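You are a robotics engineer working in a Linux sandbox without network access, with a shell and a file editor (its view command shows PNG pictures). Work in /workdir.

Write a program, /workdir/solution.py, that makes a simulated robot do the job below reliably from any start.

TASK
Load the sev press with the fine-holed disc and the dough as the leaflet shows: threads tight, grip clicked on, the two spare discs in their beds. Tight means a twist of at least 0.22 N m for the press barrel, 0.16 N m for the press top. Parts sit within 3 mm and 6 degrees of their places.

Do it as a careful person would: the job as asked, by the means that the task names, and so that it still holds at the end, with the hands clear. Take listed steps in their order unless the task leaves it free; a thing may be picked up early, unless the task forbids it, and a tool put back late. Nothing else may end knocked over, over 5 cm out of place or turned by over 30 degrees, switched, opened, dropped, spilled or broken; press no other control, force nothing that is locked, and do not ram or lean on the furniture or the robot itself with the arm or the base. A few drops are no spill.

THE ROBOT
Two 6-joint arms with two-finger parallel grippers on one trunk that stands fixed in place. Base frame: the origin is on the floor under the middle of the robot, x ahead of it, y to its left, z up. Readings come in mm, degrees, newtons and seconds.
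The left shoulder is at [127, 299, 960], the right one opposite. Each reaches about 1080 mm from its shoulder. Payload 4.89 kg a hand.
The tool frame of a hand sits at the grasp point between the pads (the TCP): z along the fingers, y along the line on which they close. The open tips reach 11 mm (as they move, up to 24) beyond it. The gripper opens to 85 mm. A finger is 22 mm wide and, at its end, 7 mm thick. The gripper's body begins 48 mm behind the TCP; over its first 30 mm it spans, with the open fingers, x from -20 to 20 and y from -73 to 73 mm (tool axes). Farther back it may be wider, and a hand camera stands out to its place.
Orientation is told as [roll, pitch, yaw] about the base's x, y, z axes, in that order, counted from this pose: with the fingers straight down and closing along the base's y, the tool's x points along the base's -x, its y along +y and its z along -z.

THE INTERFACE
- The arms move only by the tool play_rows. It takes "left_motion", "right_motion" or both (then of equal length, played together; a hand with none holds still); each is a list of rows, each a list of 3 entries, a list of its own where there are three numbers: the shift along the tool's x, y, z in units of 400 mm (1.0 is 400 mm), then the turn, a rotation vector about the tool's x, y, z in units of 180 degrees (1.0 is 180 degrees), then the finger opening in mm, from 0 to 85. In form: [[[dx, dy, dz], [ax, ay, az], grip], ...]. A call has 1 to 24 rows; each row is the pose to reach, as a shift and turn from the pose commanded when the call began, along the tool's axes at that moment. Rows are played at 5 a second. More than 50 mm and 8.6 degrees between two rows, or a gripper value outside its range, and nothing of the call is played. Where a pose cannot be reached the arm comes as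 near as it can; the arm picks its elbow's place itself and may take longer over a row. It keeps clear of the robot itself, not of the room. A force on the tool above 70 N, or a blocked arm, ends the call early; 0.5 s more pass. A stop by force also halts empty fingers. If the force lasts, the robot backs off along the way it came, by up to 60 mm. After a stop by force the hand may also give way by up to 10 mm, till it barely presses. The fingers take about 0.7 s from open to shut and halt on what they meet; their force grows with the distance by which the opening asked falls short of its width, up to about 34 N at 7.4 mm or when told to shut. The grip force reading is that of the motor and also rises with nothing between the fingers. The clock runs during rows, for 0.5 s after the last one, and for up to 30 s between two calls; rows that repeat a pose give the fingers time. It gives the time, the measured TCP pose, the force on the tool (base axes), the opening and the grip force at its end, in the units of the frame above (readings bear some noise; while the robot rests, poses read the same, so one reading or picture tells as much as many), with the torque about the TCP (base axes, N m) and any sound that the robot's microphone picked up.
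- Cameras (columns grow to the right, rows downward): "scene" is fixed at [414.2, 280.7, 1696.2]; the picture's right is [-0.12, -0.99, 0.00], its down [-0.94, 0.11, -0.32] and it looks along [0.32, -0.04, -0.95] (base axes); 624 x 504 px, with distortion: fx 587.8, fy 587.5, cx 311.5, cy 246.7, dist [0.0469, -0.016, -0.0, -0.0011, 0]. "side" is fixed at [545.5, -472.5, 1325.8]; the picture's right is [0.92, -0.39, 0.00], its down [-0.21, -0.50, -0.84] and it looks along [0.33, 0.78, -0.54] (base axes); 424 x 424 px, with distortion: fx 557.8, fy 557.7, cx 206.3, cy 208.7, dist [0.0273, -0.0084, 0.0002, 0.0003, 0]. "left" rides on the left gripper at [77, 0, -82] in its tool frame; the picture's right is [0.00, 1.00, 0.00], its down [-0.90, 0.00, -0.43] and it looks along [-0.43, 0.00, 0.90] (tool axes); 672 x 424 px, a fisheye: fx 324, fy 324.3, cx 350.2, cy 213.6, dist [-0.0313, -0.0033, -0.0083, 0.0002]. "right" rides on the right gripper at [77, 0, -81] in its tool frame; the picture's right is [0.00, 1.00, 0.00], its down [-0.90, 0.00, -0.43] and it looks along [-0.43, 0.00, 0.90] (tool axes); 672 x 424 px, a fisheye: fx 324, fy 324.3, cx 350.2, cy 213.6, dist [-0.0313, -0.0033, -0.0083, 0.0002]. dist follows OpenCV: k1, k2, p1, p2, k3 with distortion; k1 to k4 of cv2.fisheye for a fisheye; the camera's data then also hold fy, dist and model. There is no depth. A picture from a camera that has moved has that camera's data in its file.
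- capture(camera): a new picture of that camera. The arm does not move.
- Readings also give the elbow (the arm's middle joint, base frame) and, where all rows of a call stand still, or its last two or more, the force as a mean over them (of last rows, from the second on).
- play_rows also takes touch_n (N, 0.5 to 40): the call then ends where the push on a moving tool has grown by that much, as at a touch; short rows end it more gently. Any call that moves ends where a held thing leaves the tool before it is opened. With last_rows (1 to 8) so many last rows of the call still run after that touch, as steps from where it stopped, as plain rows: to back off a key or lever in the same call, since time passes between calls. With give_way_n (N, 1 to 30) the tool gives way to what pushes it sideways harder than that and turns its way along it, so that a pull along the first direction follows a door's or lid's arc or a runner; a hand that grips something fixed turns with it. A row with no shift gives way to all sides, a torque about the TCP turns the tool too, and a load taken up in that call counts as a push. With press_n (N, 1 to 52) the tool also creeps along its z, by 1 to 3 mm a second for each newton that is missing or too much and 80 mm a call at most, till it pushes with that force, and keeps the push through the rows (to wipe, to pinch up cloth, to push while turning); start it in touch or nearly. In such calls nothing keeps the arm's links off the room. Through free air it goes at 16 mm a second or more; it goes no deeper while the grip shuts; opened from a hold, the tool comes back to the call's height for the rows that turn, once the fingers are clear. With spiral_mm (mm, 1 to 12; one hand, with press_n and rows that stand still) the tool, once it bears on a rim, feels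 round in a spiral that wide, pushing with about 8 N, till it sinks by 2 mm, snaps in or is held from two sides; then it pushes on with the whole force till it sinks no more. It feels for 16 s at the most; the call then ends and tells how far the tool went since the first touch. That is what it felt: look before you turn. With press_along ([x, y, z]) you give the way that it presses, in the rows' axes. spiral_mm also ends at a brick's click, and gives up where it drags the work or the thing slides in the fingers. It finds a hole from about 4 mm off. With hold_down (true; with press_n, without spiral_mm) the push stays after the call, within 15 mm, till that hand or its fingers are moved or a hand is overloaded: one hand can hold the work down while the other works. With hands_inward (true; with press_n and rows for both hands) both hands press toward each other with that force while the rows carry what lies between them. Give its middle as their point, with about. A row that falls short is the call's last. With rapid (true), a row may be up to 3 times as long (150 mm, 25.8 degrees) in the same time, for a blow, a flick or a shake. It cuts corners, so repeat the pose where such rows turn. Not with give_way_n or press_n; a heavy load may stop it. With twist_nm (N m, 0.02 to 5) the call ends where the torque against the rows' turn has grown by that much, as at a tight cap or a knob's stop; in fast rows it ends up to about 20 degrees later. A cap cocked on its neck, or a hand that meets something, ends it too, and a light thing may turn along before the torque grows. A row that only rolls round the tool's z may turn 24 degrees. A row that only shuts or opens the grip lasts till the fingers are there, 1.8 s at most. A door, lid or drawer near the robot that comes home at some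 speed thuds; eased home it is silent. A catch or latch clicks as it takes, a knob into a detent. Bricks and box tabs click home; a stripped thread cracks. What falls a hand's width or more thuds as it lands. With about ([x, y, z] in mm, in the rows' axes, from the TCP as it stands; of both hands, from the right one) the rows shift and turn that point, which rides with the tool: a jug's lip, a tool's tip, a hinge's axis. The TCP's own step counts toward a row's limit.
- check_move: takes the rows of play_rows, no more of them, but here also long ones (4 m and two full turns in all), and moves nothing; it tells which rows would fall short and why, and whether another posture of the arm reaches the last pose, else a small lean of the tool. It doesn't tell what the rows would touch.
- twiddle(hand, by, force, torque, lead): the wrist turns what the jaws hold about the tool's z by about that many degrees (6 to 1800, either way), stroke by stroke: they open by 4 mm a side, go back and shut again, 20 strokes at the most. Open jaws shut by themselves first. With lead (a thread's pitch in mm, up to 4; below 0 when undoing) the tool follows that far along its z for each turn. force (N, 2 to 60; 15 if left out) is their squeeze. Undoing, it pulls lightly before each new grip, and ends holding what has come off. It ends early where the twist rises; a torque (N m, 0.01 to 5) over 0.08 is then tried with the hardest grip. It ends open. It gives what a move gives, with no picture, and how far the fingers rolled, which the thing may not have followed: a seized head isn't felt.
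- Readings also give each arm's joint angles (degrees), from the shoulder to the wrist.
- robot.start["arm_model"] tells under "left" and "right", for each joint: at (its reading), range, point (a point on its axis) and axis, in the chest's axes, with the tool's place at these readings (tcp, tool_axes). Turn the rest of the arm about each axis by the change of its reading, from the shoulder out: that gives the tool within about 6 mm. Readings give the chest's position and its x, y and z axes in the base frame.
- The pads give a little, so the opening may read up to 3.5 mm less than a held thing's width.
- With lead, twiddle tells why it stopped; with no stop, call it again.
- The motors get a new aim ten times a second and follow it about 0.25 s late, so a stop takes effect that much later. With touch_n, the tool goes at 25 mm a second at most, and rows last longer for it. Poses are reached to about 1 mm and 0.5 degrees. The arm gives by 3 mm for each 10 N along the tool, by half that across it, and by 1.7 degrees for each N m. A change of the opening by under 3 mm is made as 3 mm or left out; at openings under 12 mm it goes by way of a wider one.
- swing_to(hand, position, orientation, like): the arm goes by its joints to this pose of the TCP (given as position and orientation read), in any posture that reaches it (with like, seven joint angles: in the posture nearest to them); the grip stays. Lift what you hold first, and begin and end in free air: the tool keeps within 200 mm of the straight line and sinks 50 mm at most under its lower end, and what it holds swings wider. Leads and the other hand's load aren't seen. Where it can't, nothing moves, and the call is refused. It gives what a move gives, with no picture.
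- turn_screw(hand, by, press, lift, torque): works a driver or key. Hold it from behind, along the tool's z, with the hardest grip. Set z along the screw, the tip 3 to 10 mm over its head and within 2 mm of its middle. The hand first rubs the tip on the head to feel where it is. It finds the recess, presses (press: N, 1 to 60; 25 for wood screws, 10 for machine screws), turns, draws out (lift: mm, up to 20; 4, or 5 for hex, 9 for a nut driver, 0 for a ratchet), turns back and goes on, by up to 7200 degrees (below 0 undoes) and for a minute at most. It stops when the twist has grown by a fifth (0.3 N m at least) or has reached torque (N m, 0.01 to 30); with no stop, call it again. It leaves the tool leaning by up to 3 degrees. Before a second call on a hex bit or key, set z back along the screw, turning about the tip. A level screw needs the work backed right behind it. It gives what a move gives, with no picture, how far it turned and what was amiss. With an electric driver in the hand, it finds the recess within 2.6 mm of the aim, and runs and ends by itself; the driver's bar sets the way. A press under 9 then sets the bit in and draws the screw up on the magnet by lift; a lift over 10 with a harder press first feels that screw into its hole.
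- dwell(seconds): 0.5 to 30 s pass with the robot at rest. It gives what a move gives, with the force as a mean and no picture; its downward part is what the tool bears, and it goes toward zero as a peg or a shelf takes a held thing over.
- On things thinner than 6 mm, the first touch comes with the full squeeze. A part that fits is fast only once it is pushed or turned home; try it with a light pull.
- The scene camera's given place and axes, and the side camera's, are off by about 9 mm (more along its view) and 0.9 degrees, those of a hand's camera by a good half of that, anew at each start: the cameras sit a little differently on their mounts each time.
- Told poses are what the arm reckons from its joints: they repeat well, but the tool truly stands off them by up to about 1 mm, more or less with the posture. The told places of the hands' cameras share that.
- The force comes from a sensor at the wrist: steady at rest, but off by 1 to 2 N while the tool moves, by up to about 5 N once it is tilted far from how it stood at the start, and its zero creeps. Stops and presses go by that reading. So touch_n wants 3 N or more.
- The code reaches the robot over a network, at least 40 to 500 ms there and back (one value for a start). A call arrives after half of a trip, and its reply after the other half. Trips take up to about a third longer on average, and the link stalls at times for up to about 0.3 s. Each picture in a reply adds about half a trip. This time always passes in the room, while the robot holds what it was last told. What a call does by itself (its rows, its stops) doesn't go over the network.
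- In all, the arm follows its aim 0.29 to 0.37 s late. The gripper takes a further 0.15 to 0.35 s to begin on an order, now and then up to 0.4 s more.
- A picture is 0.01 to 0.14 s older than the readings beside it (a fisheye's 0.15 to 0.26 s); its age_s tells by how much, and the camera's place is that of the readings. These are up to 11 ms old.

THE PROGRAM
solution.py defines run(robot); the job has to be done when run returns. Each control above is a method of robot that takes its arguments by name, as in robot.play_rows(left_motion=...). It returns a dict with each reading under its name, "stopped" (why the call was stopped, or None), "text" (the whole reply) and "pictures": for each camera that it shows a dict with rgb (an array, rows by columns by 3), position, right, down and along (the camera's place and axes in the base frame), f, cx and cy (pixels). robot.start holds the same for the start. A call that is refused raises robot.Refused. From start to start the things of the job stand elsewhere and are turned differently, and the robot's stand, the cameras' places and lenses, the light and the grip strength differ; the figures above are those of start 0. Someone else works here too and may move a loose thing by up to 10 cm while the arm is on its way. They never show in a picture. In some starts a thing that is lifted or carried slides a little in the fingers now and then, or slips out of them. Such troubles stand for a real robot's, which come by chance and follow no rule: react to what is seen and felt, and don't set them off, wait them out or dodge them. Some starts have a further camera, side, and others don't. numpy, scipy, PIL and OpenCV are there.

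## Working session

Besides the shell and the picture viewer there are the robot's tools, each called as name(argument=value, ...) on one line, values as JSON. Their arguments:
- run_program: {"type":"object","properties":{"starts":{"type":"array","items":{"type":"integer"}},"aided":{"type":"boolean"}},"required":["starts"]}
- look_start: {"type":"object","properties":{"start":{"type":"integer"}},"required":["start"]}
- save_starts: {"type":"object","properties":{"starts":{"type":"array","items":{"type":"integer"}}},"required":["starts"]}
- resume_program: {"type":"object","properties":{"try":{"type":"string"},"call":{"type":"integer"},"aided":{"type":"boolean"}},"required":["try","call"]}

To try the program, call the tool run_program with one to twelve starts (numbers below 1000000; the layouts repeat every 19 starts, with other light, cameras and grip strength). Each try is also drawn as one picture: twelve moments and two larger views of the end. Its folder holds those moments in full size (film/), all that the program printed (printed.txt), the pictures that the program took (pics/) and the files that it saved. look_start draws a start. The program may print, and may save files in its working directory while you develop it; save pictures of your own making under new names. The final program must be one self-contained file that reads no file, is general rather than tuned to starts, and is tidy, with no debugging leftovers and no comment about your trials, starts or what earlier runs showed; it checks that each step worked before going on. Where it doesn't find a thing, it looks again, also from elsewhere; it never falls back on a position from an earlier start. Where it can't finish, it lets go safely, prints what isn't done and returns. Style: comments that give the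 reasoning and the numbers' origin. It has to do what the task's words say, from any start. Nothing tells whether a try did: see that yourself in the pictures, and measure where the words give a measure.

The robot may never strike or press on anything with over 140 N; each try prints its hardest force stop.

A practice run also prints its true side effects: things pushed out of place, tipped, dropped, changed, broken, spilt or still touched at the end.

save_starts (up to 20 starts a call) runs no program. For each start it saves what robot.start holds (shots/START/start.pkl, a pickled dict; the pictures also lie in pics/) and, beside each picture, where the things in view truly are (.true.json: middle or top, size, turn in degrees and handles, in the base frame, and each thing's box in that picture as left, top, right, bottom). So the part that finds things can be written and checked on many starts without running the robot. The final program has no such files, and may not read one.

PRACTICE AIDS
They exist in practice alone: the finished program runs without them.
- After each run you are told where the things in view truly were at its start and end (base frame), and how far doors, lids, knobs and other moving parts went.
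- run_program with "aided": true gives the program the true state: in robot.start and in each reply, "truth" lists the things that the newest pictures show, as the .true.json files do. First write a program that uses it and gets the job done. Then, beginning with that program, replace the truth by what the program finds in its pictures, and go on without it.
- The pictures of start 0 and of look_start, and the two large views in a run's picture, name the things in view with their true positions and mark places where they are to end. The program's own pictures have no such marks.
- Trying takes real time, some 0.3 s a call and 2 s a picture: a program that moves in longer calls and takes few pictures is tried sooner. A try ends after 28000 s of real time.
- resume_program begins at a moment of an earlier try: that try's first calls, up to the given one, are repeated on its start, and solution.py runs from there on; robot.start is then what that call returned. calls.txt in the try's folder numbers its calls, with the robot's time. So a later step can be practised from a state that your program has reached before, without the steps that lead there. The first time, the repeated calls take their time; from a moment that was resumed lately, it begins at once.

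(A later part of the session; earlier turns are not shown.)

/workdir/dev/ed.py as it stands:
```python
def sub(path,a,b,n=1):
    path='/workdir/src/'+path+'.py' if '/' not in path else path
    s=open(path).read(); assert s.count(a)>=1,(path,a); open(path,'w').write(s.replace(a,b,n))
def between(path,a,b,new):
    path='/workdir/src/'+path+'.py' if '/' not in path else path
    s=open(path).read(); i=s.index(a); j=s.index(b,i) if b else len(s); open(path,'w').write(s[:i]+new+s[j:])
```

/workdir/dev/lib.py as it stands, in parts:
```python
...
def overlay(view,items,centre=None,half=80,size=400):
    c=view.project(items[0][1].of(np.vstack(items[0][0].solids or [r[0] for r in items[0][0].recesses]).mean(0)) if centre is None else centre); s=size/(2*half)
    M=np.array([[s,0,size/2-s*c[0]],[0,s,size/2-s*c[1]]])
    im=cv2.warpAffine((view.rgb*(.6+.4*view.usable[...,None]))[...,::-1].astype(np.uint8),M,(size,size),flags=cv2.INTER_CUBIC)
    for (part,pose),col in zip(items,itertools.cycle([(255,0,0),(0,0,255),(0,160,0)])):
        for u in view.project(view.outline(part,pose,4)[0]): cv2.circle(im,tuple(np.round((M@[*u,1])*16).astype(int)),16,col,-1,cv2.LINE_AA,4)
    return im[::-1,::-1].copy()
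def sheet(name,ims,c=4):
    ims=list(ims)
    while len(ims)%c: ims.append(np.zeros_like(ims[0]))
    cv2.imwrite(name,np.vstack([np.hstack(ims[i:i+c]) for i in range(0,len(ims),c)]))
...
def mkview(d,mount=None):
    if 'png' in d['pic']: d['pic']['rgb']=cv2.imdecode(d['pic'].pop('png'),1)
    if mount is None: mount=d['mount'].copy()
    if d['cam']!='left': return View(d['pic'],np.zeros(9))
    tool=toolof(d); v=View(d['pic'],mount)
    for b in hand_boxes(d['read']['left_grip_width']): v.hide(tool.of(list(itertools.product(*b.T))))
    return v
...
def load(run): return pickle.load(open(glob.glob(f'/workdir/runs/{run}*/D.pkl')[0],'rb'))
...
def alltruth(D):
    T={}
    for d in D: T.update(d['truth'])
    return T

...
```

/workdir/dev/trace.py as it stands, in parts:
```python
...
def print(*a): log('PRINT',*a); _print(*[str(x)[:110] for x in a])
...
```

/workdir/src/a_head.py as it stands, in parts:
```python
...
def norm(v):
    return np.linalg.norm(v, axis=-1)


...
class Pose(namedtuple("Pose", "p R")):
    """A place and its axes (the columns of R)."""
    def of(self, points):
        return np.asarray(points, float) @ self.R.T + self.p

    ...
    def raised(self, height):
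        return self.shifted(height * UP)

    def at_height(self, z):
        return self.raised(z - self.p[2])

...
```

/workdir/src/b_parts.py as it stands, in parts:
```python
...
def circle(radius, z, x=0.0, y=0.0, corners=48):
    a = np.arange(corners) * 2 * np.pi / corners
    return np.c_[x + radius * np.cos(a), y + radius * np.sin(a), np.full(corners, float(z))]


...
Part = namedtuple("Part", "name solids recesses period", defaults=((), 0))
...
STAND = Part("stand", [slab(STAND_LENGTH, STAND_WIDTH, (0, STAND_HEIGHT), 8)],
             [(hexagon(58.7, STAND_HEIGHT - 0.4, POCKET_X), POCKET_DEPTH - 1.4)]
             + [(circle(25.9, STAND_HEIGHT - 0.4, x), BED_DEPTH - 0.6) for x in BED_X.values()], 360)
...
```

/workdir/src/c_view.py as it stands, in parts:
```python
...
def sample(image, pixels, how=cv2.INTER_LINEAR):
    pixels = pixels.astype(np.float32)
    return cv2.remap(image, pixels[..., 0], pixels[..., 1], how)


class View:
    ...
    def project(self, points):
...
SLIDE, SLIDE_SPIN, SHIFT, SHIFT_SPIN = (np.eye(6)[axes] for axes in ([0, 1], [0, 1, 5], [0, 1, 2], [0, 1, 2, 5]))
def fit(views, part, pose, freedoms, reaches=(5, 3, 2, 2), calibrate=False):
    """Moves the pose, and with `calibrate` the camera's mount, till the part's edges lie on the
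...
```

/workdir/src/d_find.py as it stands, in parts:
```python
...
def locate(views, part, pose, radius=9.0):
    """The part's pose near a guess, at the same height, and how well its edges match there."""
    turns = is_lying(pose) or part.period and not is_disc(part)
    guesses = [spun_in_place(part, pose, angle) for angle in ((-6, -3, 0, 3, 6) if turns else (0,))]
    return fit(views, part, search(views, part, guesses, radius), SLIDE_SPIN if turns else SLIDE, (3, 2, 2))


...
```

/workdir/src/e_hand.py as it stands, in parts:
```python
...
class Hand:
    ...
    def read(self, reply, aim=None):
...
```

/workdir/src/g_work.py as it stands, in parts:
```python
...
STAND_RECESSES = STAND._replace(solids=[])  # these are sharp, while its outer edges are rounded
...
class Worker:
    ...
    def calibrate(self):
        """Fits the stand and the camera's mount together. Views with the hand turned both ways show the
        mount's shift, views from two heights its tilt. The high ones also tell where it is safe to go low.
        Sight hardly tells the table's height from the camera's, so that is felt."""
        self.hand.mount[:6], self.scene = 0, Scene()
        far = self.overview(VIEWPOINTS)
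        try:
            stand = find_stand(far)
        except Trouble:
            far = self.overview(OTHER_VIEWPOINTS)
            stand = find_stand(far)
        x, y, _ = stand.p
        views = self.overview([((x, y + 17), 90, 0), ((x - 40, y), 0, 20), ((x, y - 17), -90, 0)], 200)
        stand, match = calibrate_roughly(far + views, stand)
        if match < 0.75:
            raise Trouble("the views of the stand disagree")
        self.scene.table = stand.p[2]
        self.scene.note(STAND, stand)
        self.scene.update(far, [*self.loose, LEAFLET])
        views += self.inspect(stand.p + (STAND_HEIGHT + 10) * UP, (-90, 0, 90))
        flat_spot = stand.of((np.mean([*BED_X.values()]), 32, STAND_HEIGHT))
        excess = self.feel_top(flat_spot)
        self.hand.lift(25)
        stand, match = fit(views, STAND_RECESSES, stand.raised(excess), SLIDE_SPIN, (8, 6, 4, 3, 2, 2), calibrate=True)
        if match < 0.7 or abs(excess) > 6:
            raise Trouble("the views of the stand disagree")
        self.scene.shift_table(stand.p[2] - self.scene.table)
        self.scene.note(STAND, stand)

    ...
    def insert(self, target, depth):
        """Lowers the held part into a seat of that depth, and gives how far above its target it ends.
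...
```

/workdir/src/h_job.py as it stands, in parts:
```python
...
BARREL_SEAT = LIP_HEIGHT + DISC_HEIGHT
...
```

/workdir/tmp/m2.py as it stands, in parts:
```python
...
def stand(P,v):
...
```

```bash
cd /workdir; for r in 041 045 046 048; do echo "== $r"; ls -d runs/${r}_*; cat runs/${r}_*/printed.txt | cut -c1-200 | head -30; done
```

```text
== 041
runs/041_start37
0 37.5 (1.5)37.7/1.8>38.0/0.9>38.0/1.6^37.7/0.7 [886.0, 77.0, 778.0]
9 37.5 (1.3)37.7/0.7>37.7/0.8>37.7/1.4^37.2/0.1STOP [886.0, 78.0, 770.0]
0 37.5 (1.5)37.7/1.0>37.7/1.9>37.7/0.8^37.7/0.5STOP [886.0, 78.0, 770.0]
9 37.5 (1.3)37.7/0.8>37.7/0.6>37.7/0.8^37.2/0.2STOP [885.0, 77.0, 770.0]
0 37.5 (1.5)38.0/1.2>37.7/0.5>37.7/0.8^37.7/0.9 [884.0, 77.0, 770.0]
9 37.5 (1.5)37.7/0.6>37.7/0.6>37.7/0.8^37.2/0.5 [882.0, 77.0, 770.0]
0 37.5 (1.6)37.2/0.1STOP 2 >37.7/0.4>37.7/0.7^37.7/0.8 [884.0, 75.0, 770.0]
9 37.5 (1.5)38.5/0.5>38.5/1.1>38.5/0.9^38.0/0.1 [887.0, 75.0, 770.0]
0 37.5 (1.5)38.0/1.2>38.0/0.8>38.0/1.3^38.0/1.0 [885.0, 78.0, 776.0]
9 37.5 (1.6)36.9/1.4>36.9/1.4>36.9/1.3^36.9/1.3 [885.0, 76.0, 777.0]
0 37.5 (1.3)38.0/1.6>38.0/2.1>38.0/0.9^38.0/0.9 [885.0, 78.0, 778.0]
9 37.5 (1.5)37.7/0.7>37.7/1.0>37.7/0.6^37.7/0.5STOP [885.0, 78.0, 770.0]
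0 37.0 (2.1)37.7/0.4STOP 2 >37.7/0.9>37.7/0.6^37.7/0.8 [885.0, 78.0, 770.0]
9 37.0 (1.6)36.4/0.9>36.4/1.3>36.4/1.2^36.4/1.5 [885.0, 78.0, 777.0]
0 37.0 (1.7)36.9/1.5>36.9/1.6>36.9/1.6^36.9/1.2 [886.0, 78.0, 777.0]
9 37.0 (1.6)36.9/1.7>36.9/1.4>36.9/1.1^36.9/1.7 [884.0, 78.0, 778.0]
0 37.0 (1.3)36.4/2.2>36.4/2.0>36.4/2.3^35.9/1.6 [885.0, 78.0, 777.0]
9 37.0 (1.7)36.4/1.2>36.4/1.4>36.4/1.2^36.4/1.0 [886.0, 78.0, 778.0]
0 37.0 (1.7)36.4/1.7>36.4/1.7>36.4/1.8^36.4/1.9 [885.0, 78.0, 778.0]
9 37.0 (1.8)37.7/0.9STOP 2 >37.7/0.5>37.7/0.5^37.2/0.1 [886.0, 78.0, 770.0]
0 37.0 (1.3)37.2/1.4>37.2/1.0>37.2/0.8^37.2/1.1 [885.0, 79.0, 778.0]
9 37.0 (1.7)36.4/1.1>36.4/1.0>36.4/1.1^36.4/0.8 [884.0, 79.0, 777.0]
0 37.0 (1.3)36.4/1.8>36.4/1.1>36.4/1.5^36.4/1.5 [884.0, 78.0, 778.0]
9 37.0 (1.5)36.4/1.4>36.4/1.7>36.4/1.3^36.4/0.8 [885.0, 77.0, 778.0]
== 045
runs/045_start27
 -28 38.4/0.7>38.4/1.1 | 36.0/2.6^36.0/1.8
  11 39.6/0.1STOP>39.6/0.1 | 34.4/1.9^34.4/1.9
 -26 38.4/0.8>38.4/0.2 | 35.2/1.9^35.2/1.7
  -8 38.8/0.3>38.8/0.4 | 35.6/1.9^35.2/2.1
  56 47.6/1.2STOP>38.4/0.4 | 35.6/2.2^35.2/2.3
 -18 38.8/0.2>38.8/0.3 | 35.2/1.6^35.2/1.6
 -21 38.4/0.2>38.4/0.0 | 30.4/15.4^35.6/0.1STOP
 -47 38.0/0.7>38.0/0.2 | 35.6/1.7^35.6/1.1
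  21 38.8/0.0>38.8/0.1 | 35.2/1.4^35.2/1.0
   2 38.0/0.4>38.0/0.7 | 35.2/1.0^35.2/0.5
  47 38.8/0.2>38.8/0.2 | 35.2/1.4^35.2/1.0
  23 38.4/0.0>38.4/0.0 | 44.8/1.1^35.2/0.9STOP
 -47 38.0/0.0>38.0/0.1 | 35.6/0.6^35.6/0.6
  47 38.4/0.1>38.4/0.2 | 35.6/0.0STOP^35.6/0.1
  11 38.4/0.1>38.4/0.0 | 35.2/0.1^35.2/0.0
 -39 38.0/0.0>38.0/0.1 | 35.6/1.1^35.6/1.9
 -57 38.4/0.3>38.4/0.2 | 35.6/0.6^35.6/0.9
  -1 38.4/0.1>38.4/0.0 | 35.6/0.5^35.6/0.3
  30 38.4/0.1>38.4/0.0 | 31.2/17.5^35.6/0.2STOP
  55 38.8/0.0>38.8/0.1 | 35.2/2.2^35.2/1.4
 -54 38.4/0.0>38.4/0.1 | 31.6/19.2^35.6/0.1STOP
 -58 38.4/0.0>38.4/0.0 | 35.6/0.1^35.2/0.7
 -46 38.0/0.0>38.0/0.0 | 35.2/0.7^35.2/1.0
 -21 38.0/0.2>38.0/0.0 | 34.8/0.7^34.8/0.1
   2 38.0/0.1>38.0/0.1 | 35.2/0.0^35.2/0.0
  -7 37.6/0.1>37.6/0.1 | 34.8/0.5^34.8/0.1
  49 38.4/0.1>38.4/0.2 | 35.2/0.2STOP^35.2/0.6
   7 38.0/0.1>38.0/0.0 | 35.2/0.0^35.2/0.2
  -5 38.8/0.7>38.8/0.2 | 34.8/0.0^34.8/0.1
  35 38.0/0.1>38.0/0.0 | 35.2/0.4^34.8/0.4
== 046
runs/046_start27
 -42 40.8/111 40.8/002 40.0/245 | 36.8/1.9^36.8/2.0
  18 40.8/000 40.8/100 40.0/101 39.2/66a | 35.6/2.1^35.6/2.1
 -40 41.2/010 40.4/349 | 36.8/2.1^36.8/2.3
 -12 41.2/000 40.4/211 39.6/982 | 36.4/2.1^36.4/2.2
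  84 41.2/233 40.4/475 | 36.8/1.5^36.8/1.4
 -27 41.2/022 40.4/3b2 | 37.2/2.5^37.2/1.1
 -32 41.2/011 40.4/362 | 37.2/1.5^37.2/1.5
 -70 41.6/302 40.4/4a7 | 37.2/1.6^37.2/1.9
  32 41.2/524 | 38.0/1.3^38.0/1.2
   2 40.8/414 40.0/745 | 37.6/2.0^37.6/1.0
  70 41.2/123 40.4/6a0 | 37.2/2.0^37.2/1.6
  34 41.2/161 40.4/572 | 37.2/1.6^37.2/2.1
 -71 40.8/511 40.0/493 | 37.6/1.1^37.6/1.8
  71 41.2/410 40.4/323 39.6/5c6 | 36.8/0.0STOP^37.2/0.1
  16 41.2/011 40.4/000 39.2/101 39.2/211 38.4/441 37.6/97f | 34.4/1.9^34.4/2.3
 -59 41.2/211 40.4/111 39.2/010 39.2/010 38.4/011 37.6/727 | 34.0/2.1^34.0/1.9
 -86 41.2/000 40.0/001 40.0/210 39.2/120 38.0/433 | 35.2/0.2STOP^35.2/0.1
  -2 40.8/010 40.0/130 40.4/b21 | 36.0/2.7^36.0/2.3
  45 41.2/001 40.4/102 39.2/227 | 36.8/1.2^36.4/0.4
  83 41.2/110 40.4/101 39.2/100 39.2/111 38.4/000 37.2/010 37.2/100 36.4/05b | 33.2/0.0STOP^33.6/0.5
 -82 41.2/101 40.4/011 39.2/110 39.2/010 38.4/010 37.2/011 37.2/101 36.4/210 35.6/676 | 32.4/2.5^32.4/2.1
 -87 40.8/000 40.0/001 40.0/010 38.8/121 38.0/000 38.0/110 36.8/432 36.0/128 | 32.8/0.4^32.8/0.3STOP
 -70 41.2/100 40.4/210 40.4/111 39.2/000 38.4/220 37.2/010 37.2/100 36.4/110 35.6/382 | 32.0/1.9^32.0/1.7
 -32 41.2/211 40.4/101 39.6/549 | 36.0/1.3^36.0/1.7
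== 048
runs/048_start27
 -42 35.2/3.6^35.2/3.1
  18 34.4/2.5^34.4/2.5
 -40 35.2/3.8^35.2/3.3
 -12 35.2/2.7^35.2/3.0
  84 34.4/2.9^34.4/2.8
 -27 34.8/3.0^34.8/2.7
 -32 34.8/3.2^34.8/2.6
 -70 34.8/3.4^34.8/2.9
  32 35.2/3.4^35.2/2.9
   2 34.4/3.0^34.4/2.4
  70 35.2/4.2^35.2/3.6
  34 34.8/3.5^34.8/3.2
 -71 34.8/2.3^34.8/3.5
  71 34.0/0.0^34.0/0.0
  16 33.6/0.1^33.6/0.2
 -59 33.6/0.1^33.6/0.0
 -86 33.6/0.1^33.6/0.0
  -2 33.6/0.0^33.6/0.0
  45 33.6/0.0^33.6/0.1
  83 34.0/0.0^34.0/0.1
 -82 34.4/0.1^34.4/0.0
 -87 34.0/0.1^34.0/0.1
 -70 33.6/0.0^33.6/0.0
 -32 34.4/0.1^34.4/0.1
   4 34.4/0.0^34.4/0.1
 -10 34.0/0.1^34.0/0.1
  73 34.4/0.0^34.4/0.1
  11 34.4/0.0^34.4/0.0
  -7 33.6/0.0^33.6/0.0
  52 33.6/0.1^33.6/0.1
```

```bash
cd /workdir; grep -n "TRUE\|PRINT\|strays\|locate_anyhow\|STOP\|locate .*stand\|=====\|SLID\|calibrate_rou\|fit .*stand\|feel_top  " runs/052_start22/log.txt | cut -c1-190 | sed 's/  */ /g' | awk '/=====/{p=($0~/finding|plunger into|grip onto/)} p' | head -70
```

```text
3:===== finding the stand t=3
26: > calibrate_roughly [7] <[832.6 266.7 740. ] y122.8 t0.0> -> (<[833.6 268.3 741. ] y122.6 t0.0> 0.96) 1.3s
42: TRUE sev press stand [853.0, 218.0, 754.0] 123.0 0 [740.0, 768.0]
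53: > feel_top [786.7 282.3 769. ] -> -1.24 0.0s
55: > fit [6] stand <[833.6 268.3 739.7] y122.6 t0.0> (8 6 4 3 2 2) -> (<[833.5 268.5 739.7] y125.4 t0.0> 0.45) 0.1s
56:PRINT finding the stand: the views of the stand disagree
79: > calibrate_roughly [7] <[852.3 217.4 740. ] y123.2 t0.0> -> (<[853.1 218.5 741.1] y122.7 t0.0> 0.96) 1.3s
105: > feel_top [806.2 232.4 769.1] -> -1.36 0.0s
107: > fit [6] stand <[853.1 218.5 739.7] y122.7 t0.0> (8 6 4 3 2 2) -> (<[852.9 218.6 739.7] y121.9 t0.0> 0.98) 0.1s
431:===== plunger into the barrel t=620
442:[324] travel<carry [ 897.5 294.8 1001.1] [0.2 0. 0.9] F [0. 0.2 0. ] T -0.01 w 3.2 0.0 HEARD thud STOP stopped in row 14 (left hand): the held thing left the tool; the commanded pose 
443:PRINT plunger into the barrel: the hand did not arrive (stopped in row 14 (left hand): the held thing left the tool; the commanded pose is now the measured one)
448: TRUE plunger [902.0, 358.0, 795.0] 75.0 0 [740.0, 850.0]
453: > locate [2] stand <[852.9 218.6 739.7] y121.9 t0.0> -> (<[854. 218.1 739.7] y121.8 t0.0> 0.99) 0.0s
454:PRINT plunger into the barrel: the plunger is not in its place
467: > locate [4] stand <[852.9 218.6 739.7] y121.9 t0.0> -> (<[853.5 217.3 739.7] y122.0 t0.0> 0.42) 0.1s
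468:PRINT plunger into the barrel: the stand is not where it was
481: > locate [4] stand <[852.9 218.6 739.7] y121.9 t0.0> -> (<[853.9 218.3 739.7] y122.1 t0.0> 0.56) 0.1s
482: > locate [4] stand <[852. 218. 739.7] y120.0 t0.0> -> (<[854. 218.4 739.7] y122.2 t0.0> 0.56) 0.1s
483: > locate [4] stand <[838. 240. 739.7] y120.0 t0.0> -> (<[844. 233. 739.7] y122.3 t0.0> 0.32) 0.1s
484: > locate [4] stand <[864. 196. 739.7] y120.0 t0.0> -> (<[862.3 204.5 739.7] y122.4 t0.0> 0.32) 0.1s
495: > locate [3] stand <[854. 218.4 739.7] y122.2 t0.0> -> (<[853.6 217.8 739.7] y121.9 t0.0> 1.00) 0.1s
503: > locate [2] stand <[853.6 217.8 739.7] y121.9 t0.0> -> (<[853.8 218. 739.7] y121.8 t0.0> 0.99) 0.1s
504:PRINT plunger into the barrel: the plunger is not in its place
517: > locate [4] stand <[853.6 217.8 739.7] y121.9 t0.0> -> (<[854. 217.4 739.7] y122.0 t0.0> 0.49) 0.1s
518:PRINT plunger into the barrel: the stand is not where it was
531: > locate [4] stand <[853.6 217.8 739.7] y121.9 t0.0> -> (<[854.2 218.1 739.7] y122.1 t0.0> 0.56) 0.1s
532: > locate [4] stand <[852. 218. 739.7] y120.0 t0.0> -> (<[854.3 218.1 739.7] y122.2 t0.0> 0.55) 0.1s
533: > locate [4] stand <[838. 240. 739.7] y120.0 t0.0> -> (<[844.1 233. 739.7] y122.0 t0.0> 0.28) 0.1s
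534: > locate [4] stand <[864. 196. 739.7] y120.0 t0.0> -> (<[862.6 204.1 739.7] y122.6 t0.0> 0.31) 0.1s
545: > locate [3] stand <[854.2 218.1 739.7] y122.1 t0.0> -> (<[853.5 217.7 739.7] y121.9 t0.0> 1.00) 0.1s
553: > locate [2] stand <[853.5 217.7 739.7] y121.9 t0.0> -> (<[853.7 218.2 739.7] y121.8 t0.0> 0.97) 0.0s
554:PRINT plunger into the barrel: the plunger is not in its place
567: > locate [4] stand <[853.5 217.7 739.7] y121.9 t0.0> -> (<[853.9 217.4 739.7] y122.1 t0.0> 0.45) 0.1s
568:PRINT plunger into the barrel: the stand is not where it was
581: > locate [4] stand <[853.5 217.7 739.7] y121.9 t0.0> -> (<[854.3 218.1 739.7] y122.2 t0.0> 0.55) 0.1s
582: > locate [4] stand <[852. 218. 739.7] y120.0 t0.0> -> (<[854.3 218.3 739.7] y122.2 t0.0> 0.55) 0.1s
583: > locate [4] stand <[840. 240. 739.7] y120.0 t0.0> -> (<[844.5 231.1 739.7] y122.5 t0.0> 0.32) 0.1s
584: > locate [4] stand <[864. 196. 739.7] y120.0 t0.0> -> (<[862.1 204.7 739.7] y122.7 t0.0> 0.31) 0.1s
595: > locate [3] stand <[854.3 218.3 739.7] y122.2 t0.0> -> (<[853.5 217.8 739.7] y121.9 t0.0> 1.00) 0.1s
603: > locate [2] stand <[853.5 217.8 739.7] y121.9 t0.0> -> (<[853.7 217.9 739.7] y121.8 t0.0> 0.96) 0.0s
604:PRINT plunger into the barrel: the plunger is not in its place
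617: > locate [4] stand <[853.5 217.8 739.7] y121.9 t0.0> -> (<[854. 217.9 739.7] y121.8 t0.0> 0.51) 0.1s
628: strays [array([896.5, 353.2, 752.9]), array([1031.1, 71.1, 860. ]), array([969.2, -6.5, 882.8]), array([1073.4, -124.1, 744.1])]
635: > locate_anyhow [2] plunger [896.5 353.2 752.9] 739.71 -> (<[902.5 357. 739.7] y-0.2 t0.0> 0.95) 1.0s
649: TRUE plunger [886.0, 166.0, 946.0] 77.0 0 [891.0, 1001.0]
650: > locate [1] stand <[853.5 217.8 739.7] y121.9 t0.0> -> (<[854.1 218.1 739.7] y121.9 t0.0> 1.00) 0.0s
661: TRUE plunger [886.0, 166.0, 893.0] 77.0 0 [838.0, 948.0]
776:===== grip onto the rod t=1129
789: > locate [4] stand <[853.5 217.8 739.7] y121.9 t0.0> -> (<[853.5 217.6 739.7] y121.6 t0.0> 0.48) 0.1s
790:PRINT grip onto the rod: the stand is not where it was
803: > locate [4] stand <[853.5 217.8 739.7] y121.9 t0.0> -> (<[854.2 218.3 739.7] y122.2 t0.0> 0.57) 0.1s
804: > locate [4] stand <[852. 218. 739.7] y120.0 t0.0> -> (<[854.2 218.3 739.7] y122.2 t0.0> 0.57) 0.1s
805: > locate [4] stand <[838. 240. 739.7] y120.0 t0.0> -> (<[844.1 233.1 739.7] y122.3 t0.0> 0.29) 0.1s
806: > locate [4] stand <[864. 196. 739.7] y120.0 t0.0> -> (<[862.4 204.5 739.7] y122.6 t0.0> 0.30) 0.1s
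817: > locate [3] stand <[854.2 218.3 739.7] y122.2 t0.0> -> (<[853.5 217.7 739.7] y121.8 t0.0> 1.00) 0.1s
825: > locate [2] stand <[853.5 217.7 739.7] y121.8 t0.0> -> (<[853.8 218.1 739.7] y121.7 t0.0> 0.97) 0.0s
826:PRINT grip onto the rod: the grip is not in its place
839: > locate [4] stand <[853.5 217.7 739.7] y121.8 t0.0> -> (<[853.7 217.4 739.7] y121.7 t0.0> 0.50) 0.1s
851: strays [array([1031.9, 70.4, 858.9]), array([968. , -5.9, 883.4])]
858: > locate_anyhow [2] grip [1031.9 70.4 858.9] 739.71 -> (<[1020. 71.8 838.5] y-0.9 t57.1> 0.64) 0.7s
859:PRINT grip onto the rod: there is no room to take the grip
867: > locate [2] stand <[853.5 217.7 739.7] y121.8 t0.0> -> (<[854. 218. 739.7] y121.7 t0.0> 0.99) 0.0s
868:PRINT grip onto the rod: the grip is not in its place
869:PRINT grip onto the rod: there is no room to take the grip
877: > locate [2] stand <[853.5 217.7 739.7] y121.8 t0.0> -> (<[854. 218. 739.7] y121.7 t0.0> 0.95) 0.0s
878:PRINT grip onto the rod: the grip is not in its place
879:PRINT grip onto the rod: there is no room to take the grip
887: > locate [2] stand <[853.5 217.7 739.7] y121.8 t0.0> -> (<[853.9 217.9 739.7] y121.8 t0.0> 0.93) 0.0s
888:PRINT grip onto the rod: the grip is not in its place
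```

```bash
cd /workdir
grep -h "dough's end" runs/052_start{19,22,31}/log.txt | cut -c1-150; grep -A11 "> update" runs/052_start22/log.txt | cut -c1-400 | sed 's/np.float64//g;s/\(\.[0-9][0-9]\)[0-9]*/\1/g' | grep "update\|grip"; grep -h "mount" runs/05[12]_*/log.txt; cat dev/lib.py; python3 - <<'E'
import json,glob
print(open(glob.glob('/workdir/shots/22/pics/*scene.true.json')[0]).read()[:400])
E
```

```text
   > locate [1] dough's end <[868.2 286.7 765.8] y-109.6 t0.0> 3 -> (<[867.4 284.5 765.8] y-109.6 t0.0> 1.00) 0.0s
   > locate [1] dough's end <[886.3 166.2 766.5] y121.9 t0.0> 3 -> (<[886.5 166.9 766.5] y121.9 t0.0> 0.70) 0.0s
   > locate [1] dough's end <[882.9 345.1 765.6] y-92.0 t0.0> 3 -> (<[883.7 345.  765.6] y-92.0 t0.0> 0.90) 0.0s
   > update  [4] [10] -> {'grip': (1.0), 'top': (0.98), 'fine-holed disc': (0.97), 'dough': (0.97), 'star disc': (0.96), 'ring': (0.95), 'plunger': (0.93), 'barrel': (0.91), 'slotted disc': (0.87), '
         grip <[739.1  -2.6 741. ] y-0.0 t0.0>
   > update  [4] [10] -> {'grip': (1.0), 'dough': (0.98), 'top': (0.97), 'ring': (0.96), 'fine-holed disc': (0.95), 'barrel': (0.92), 'slotted disc': (0.91), 'plunger': (0.91), 'star disc': (0.89), 
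         grip <[739.3  -2.5 741.1] y-0.0 t0.0>
   > update  [4] [3] -> {'top': (0.63)} 3.5s
   > update  [4] [1] -> {} 1.4s
   mount [-0.3, 1.71, 1.09, -0.02, 0.79, -0.87, -0.52, 1.39, 0.15]
   mount [-1.74, 1.15, -9.89, -0.16, 0.28, 0.03, 1.42, 0.18, 0.28]
   mount [3.28, -1.18, 8.13, -0.17, -0.02, 0.15, 0.89, -0.96, 0.2]
   mount [-4.01, -3.56, -1.18, -0.63, 0.4, -0.65, -1.32, -0.16, 0.25]
   mount [-0.14, 1.84, 1.27, 0.03, 0.75, -0.83, -0.47, 1.47, 0.17]
[287] screw_on<goes_well [868.  286.2 861.3] [-0.2 -0.2 60.9] F [ 0.8 -0.2  0.1] T -0.04 w 50.0 21.3  STOP stopped in row 17 (left hand): the torque grew by the amount asked; the commanded pose is now the measured one
[413] screw_on<goes_well [868.3 286.2 889. ] [-0.1  0.  87.9] F [0.9 0.6 0.3] T -0.1 w 58.0 20.0  STOP stopped in row 12 (left hand): the torque grew by the amount asked; the commanded pose is now the measured one
   mount [-0.77, 0.99, -9.72, -0.2, -0.01, 0.53, 1.36, 0.23, 0.14]
[284] screw_on<goes_well [886.1 166.4 862.6] [ 0.  -0.1 60.6] F [ 0.2  0.6 -0.2] T -0.01 w 49.7 29.9  STOP stopped in row 17 (left hand): the torque grew by the amount asked; the commanded pose is now the measured one
[565] screw_on<goes_well [886.2 166.7 889.6] [-0.2 -0.1 87.6] F [0.1 0.9 0.5] T -0.12 w 58.0 29.1  STOP stopped in row 12 (left hand): the torque grew by the amount asked; the commanded pose is now the measured one
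   mount [3.21, -1.29, 8.09, -0.21, 0.04, -0.01, 0.86, -1.01, 0.15]
[309] screw_on<goes_well [935.4 325.9 861.4] [-0.2 -0.3 62.4] F [-0.6  0.   0.3] T -0.01 w 49.6 28.2  STOP stopped in row 17 (left hand): the torque grew by the amount asked; the commanded pose is now the measured one
   mount [-3.88, -4.03, -0.95, -0.72, 0.37, -0.66, -1.26, -0.06, 0.27]
[411] screw_on<goes_well [883.1 346.  861.4] [ 0.   0.3 63.9] F [ 0.  -0.2 -0.9] T -0.02 w 49.7 35.4  STOP stopped in row 16 (left hand): the torque grew by the amount asked; the commanded pose is now the measured one
[538] screw_on<goes_well [882.9 344.6 888.9] [ 0.1  0.2 86.5] F [ 0.7 -0.9 -1.3] T -0.04 w 57.5 34.0  STOP stopped in row 13 (left hand): the torque grew by the amount asked; the commanded pose is now the measured one
import glob,pickle,sys,json
for f in sorted(glob.glob('/workdir/src/[a-y]_*.py')): exec(compile(open(f).read(),f,'exec'))
np.set_printoptions(precision=2,suppress=True,linewidth=170)
def overlay(view,items,centre=None,half=80,size=400):
    c=view.project(items[0][1].of(np.vstack(items[0][0].solids or [r[0] for r in items[0][0].recesses]).mean(0)) if centre is None else centre); s=size/(2*half)
    M=np.array([[s,0,size/2-s*c[0]],[0,s,size/2-s*c[1]]])
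    im=cv2.warpAffine((view.rgb*(.6+.4*view.usable[...,None]))[...,::-1].astype(np.uint8),M,(size,size),flags=cv2.INTER_CUBIC)
    for (part,pose),col in zip(items,itertools.cycle([(255,0,0),(0,0,255),(0,160,0)])):
        for u in view.project(view.outline(part,pose,4)[0]): cv2.circle(im,tuple(np.round((M@[*u,1])*16).astype(int)),16,col,-1,cv2.LINE_AA,4)
    return im[::-1,::-1].copy()
def sheet(name,ims,c=4):
    ims=list(ims)
    while len(ims)%c: ims.append(np.zeros_like(ims[0]))
    cv2.imwrite(name,np.vstack([np.hstack(ims[i:i+c]) for i in range(0,len(ims),c)]))
def toolof(d):
    r=d['read']; return Pose(vec(*r['left_position']),Rotation.from_euler('xyz',r['left_orientation'],degrees=True).as_matrix()@FINGERS_DOWN)
def mount0(D): return np.r_[np.zeros(6),np.mean([toolof(d).of(CAMERA_PLACE)-d['pic']['position'] for d in D if d['cam']=='left'],0)]
def mkview(d,mount=None):
    if 'png' in d['pic']: d['pic']['rgb']=cv2.imdecode(d['pic'].pop('png'),1)
    if mount is None: mount=d['mount'].copy()
    if d['cam']!='left': return View(d['pic'],np.zeros(9))
    tool=toolof(d); v=View(d['pic'],mount)
    for b in hand_boxes(d['read']['left_grip_width']): v.hide(tool.of(list(itertools.product(*b.T))))
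    return v
def tpose(t):
    if t['tilt']>45:
        R=turn(t['yaw']*UP)@turn(vec(0,90,0)); return Pose(vec(*t['centre'])-52.5*R[:,2],R)
    return upright([*t['centre'][:2],t['foot_top_z'][0]],t['yaw'])
def load(run): return pickle.load(open(glob.glob(f'/workdir/runs/{run}*/D.pkl')[0],'rb'))
def shapefit(sets,make,x,fr=SLIDE_SPIN):
    def cost(x):
        part=make(*x); r=[]
        for vs,g in sets:
            p,m=fit(vs,part,g,fr,(2,2))
            for v in vs:
                X,n=v.outline(part,p); u=v.project(X); mi,h=v.nearest_edges(u,n,2.5); k=(sample(v.usable,u[None])[0]>.99); r+=list(np.where(h>5,mi,2)[k])
        return np.mean(np.log1p((np.array(r)/.5)**2))
    x=np.array(x,float); best=cost(x); b0=best
    for st in (.8,.4,.2,.1):
        for _ in range(3):
            for i in range(len(x)):
                for s in (st,-st):
                    y=x.copy(); y[i]+=s; c=cost(y)
                    if c<best: best,x=c,y; break
    print(x,round(b0,3),round(best,3)); return x
def loadk(k): return pickle.load(open(glob.glob(f'/workdir/runs/01[78]_start{k}/D.pkl')[0],'rb'))
def alltruth(D):
    T={}
    for d in D: T.update(d['truth'])
    return T

PARTS={p.name:p for p in [STAND,*DISCS.values(),RING,BARREL,DOUGH,PLUNGER,TOP,GRIP]}
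TN={'ring':'six-sided ring','barrel':'press barrel','dough':'potato dough roll','top':'press top','grip':'wooden palm grip','stand':'sev press stand'}Traceback (most recent call last):
  File "<stdin>", line 2, in <module>
IndexError: list index out of range
```

```bash
cd /workdir; cat > dev/t7.py <<'E'
exec(open('/workdir/dev/lib.py').read())
for run in sys.argv[1:]:
    D=[d for d in load(run) if d['step'].startswith('finding')][-10:]
    D2=load(run); nxt=[d for d in D2 if not d['step'].startswith('finding')][0]
    st=Pose(*nxt['poses']['stand']); T=alltruth(D)['sev press stand']
    print(run,T['centre'],T['yaw'])
    for name,idx in (('mid+close',range(4,10)),('all',range(10))):
        m=D[-1]['mount'].copy(); V=[mkview(d,m) for d in D]
        s0=Pose(*D[-1]['poses']['stand']).at_height(st.p[2])
        p,ma=fit([V[i] for i in idx],STAND_RECESSES,s0,SLIDE_SPIN,(8,6,4,3,2,2),calibrate=True)
        each=[fit([v],STAND_RECESSES,p,SLIDE_SPIN) for v in V]
        print('  ',name,p.p,round(p.yaw,2),round(ma,2),m[:6],'far match %.2f'%locate(V[:4],STAND,p)[1],'each',np.array([norm(q.p-p.p) for q,_ in each]).round(1))
E
python3 dev/t7.py 051_start{19,22,30,31} 052_start{19,22,30,31}
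```

```text
051_start19 [847.0, 229.0, 754.0] -110.0
   mid+close [846.7  228.38 739.11] -109.58 0.98 [-0.29  1.7   1.11 -0.02  0.78 -0.87] far match 0.62 each [2.2 1.9 1.3 1.4 0.1 0.  0.  0.1 0.1 0.1]
   all [846.69 228.37 739.11] -110.09 0.98 [ 0.54  1.63  1.08 -0.05  0.5  -0.43] far match 0.94 each [0.1 0.3 0.3 0.3 0.1 0.1 0.1 0.1 0.1 0.1]
051_start22 [834.0, 268.0, 754.0] 123.0
   mid+close [833.41 268.5  739.81] 122.46 0.97 [-1.79  1.15 -9.86 -0.16  0.29  0.01] far match 0.96 each [0.8 0.1 0.1 0.6 0.  0.1 0.2 0.2 0.2 0.2]
   all [833.4  268.5  739.81] 122.57 0.97 [-1.89  1.02 -9.93 -0.2   0.33 -0.08] far match 0.96 each [0.3 0.2 0.3 0.3 0.1 0.2 0.2 0.2 0.2 0.2]
051_start30 [899.0, 276.0, 754.0] -127.0
   mid+close [898.15 274.78 739.41] -126.85 0.99 [ 3.22 -1.18  8.12 -0.17 -0.    0.12] far match 0.96 each [0.7 0.9 0.2 0.4 0.1 0.1 0.1 0.  0.  0.1]
   all [898.14 274.78 739.41] -126.92 0.99 [ 3.45 -1.25  8.11 -0.2  -0.08  0.16] far match 0.95 each [0.2 0.4 0.1 0.3 0.2 0.  0.  0.  0.  0.1]
051_start31 [881.0, 284.0, 754.0] -93.0
   mid+close [880.14 283.03 738.91] -92.05 0.9 [-3.98 -3.57 -1.18 -0.63  0.39 -0.64] far match 0.59 each [2.3 3.  1.7 1.  0.2 0.2 0.4 0.2 0.2 0.1]
   all [880.12 283.03 738.91] -92.6 0.91 [-2.86 -3.7  -1.17 -0.67  0.04 -0.19] far match 0.94 each [0.3 0.4 0.1 0.1 0.2 0.3 0.4 0.2 0.2 0.1]
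052_start19 [847.0, 229.0, 754.0] -110.0
   mid+close [846.7  228.39 739.01] -109.59 0.98 [-0.18  1.84  1.26  0.03  0.76 -0.84] far match 0.65 each [2.  1.9 1.3 1.3 0.  0.1 0.2 0.1 0.  0. ]
   all [846.7  228.39 739.01] -110.08 0.98 [ 0.64  1.72  1.25 -0.01  0.48 -0.42] far match 0.96 each [0.  0.4 0.3 0.2 0.1 0.1 0.2 0.  0.  0. ]
052_start22 [853.0, 218.0, 754.0] 123.0
   mid+close [852.9  218.64 739.71] 121.9 0.98 [-0.75  1.   -9.72 -0.2  -0.02  0.53] far match 0.60 each [3.4 2.7 1.3 2.3 0.3 0.3 0.3 0.1 0.1 0. ]
   all [852.9  218.65 739.71] 122.62 0.98 [-1.93  1.04 -9.78 -0.19  0.36 -0.09] far match 0.95 each [0.3 0.  0.2 0.4 0.3 0.3 0.3 0.1 0.1 0.1]
052_start30 [899.0, 276.0, 754.0] -127.0
   mid+close [898.07 274.89 739.41] -126.71 0.99 [ 3.21 -1.28  8.1  -0.21  0.04 -0.  ] far match 0.93 each [0.9 1.3 0.7 0.7 0.1 0.1 0.2 0.1 0.1 0.1]
   all [898.07 274.9  739.41] -126.91 0.99 [ 3.67 -1.29  8.1  -0.21 -0.11  0.16] far match 0.94 each [0.2 0.1 0.1 0.2 0.2 0.1 0.1 0.1 0.1 0.1]
052_start31 [881.0, 284.0, 754.0] -93.0
   mid+close [880.08 283.15 738.81] -92.06 0.9 [-3.85 -4.03 -0.95 -0.72  0.36 -0.64] far match 0.59 each [2.1 2.8 1.4 1.2 0.  0.2 0.1 0.  0.1 0.1]
   all [880.07 283.15 738.81] -92.59 0.91 [-2.85 -4.04 -0.96 -0.71  0.04 -0.2 ] far match 0.94 each [0.3 0.5 0.1 0.2 0.  0.3 0.1 0.  0.1 0.1]
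```

```bash
cd /workdir; cat > /tmp/e.py <<'E'
import sys; sys.path.insert(0,'/workdir/dev')
from ed import *
sub('g_work','''        stand, match = fit(views, STAND_RECESSES, stand.raised(excess), SLIDE_SPIN, (8, 6, 4, 3, 2, 2), calibrate=True)
''','''        stand, match = fit(far + views, STAND_RECESSES, stand.raised(excess), SLIDE_SPIN, (8, 6, 4, 3, 2, 2), True)
''')
E
python3 /tmp/e.py
cat > /tmp/v.py <<'E'
exec(open('/workdir/dev/lib.py').read())
ims=[]
for run in ('052_start19','052_start22','052_start31','052_start30'):
    D=load(run)
    idx=[i for i,d in enumerate(D) if d['step'].startswith('dough')]
    for i in ([idx[-1]] if run[-2:]!='30' else [51,53,56,63,64]):
        d=D[i]; v=mkview(d); ring=Pose(*d['poses']['ring']); seat=ring.raised(BARREL_SEAT)
        P=Part("e",[circle(19.5,59)])
        ims.append(overlay(v,[(P,seat)],half=70,size=300))
        u=v.project(seat.of(np.vstack([circle(r,60) for r in (3,6,9,12)])))[None]
        print(run,i,np.median(sample(v.rgb,u)[0],0),sample(v.rgb,u)[0].std(0),np.median(sample(v.warmth,u)),np.percentile(v.rgb[v.usable>0],80,axis=0))
sheet('/workdir/tmp/a.png',ims,4)
E
python3 /tmp/v.py
```

```text
052_start19 46 [28.61 20.16  5.96] [9.29 7.2  2.88] 0.48929745 [176.89 165.64 149.23]
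052_start22 50 [24.64 17.    4.49] [5.79 4.63 2.06] 0.4918762 [154.03 144.99 134.48]
052_start31 79 [16.96 11.85  2.94] [7.08 5.48 1.85] 0.44048384 [152.2  147.25 133.49]
052_start30 51 [66.27 35.81  2.91] [12.85  8.66  1.43] 0.6987277 [236.85 228.82 200.14]
052_start30 53 [50.08 26.33  2.04] [7.9  5.43 1.03] 0.64602983 [241.38 233.55 208.88]
052_start30 56 [52.68 41.71 15.92] [33.79 26.24 11.63] 0.47301888 [199.53 192.87 169.78]
052_start30 63 [49.34 38.9  13.3 ] [8.81 7.27 3.89] 0.4472425 [248.19 241.3  216.04]
052_start30 64 [42.   32.44 10.14] [7.82 6.44 3.32] 0.46495676 [218.06 211.78 189.38]
```

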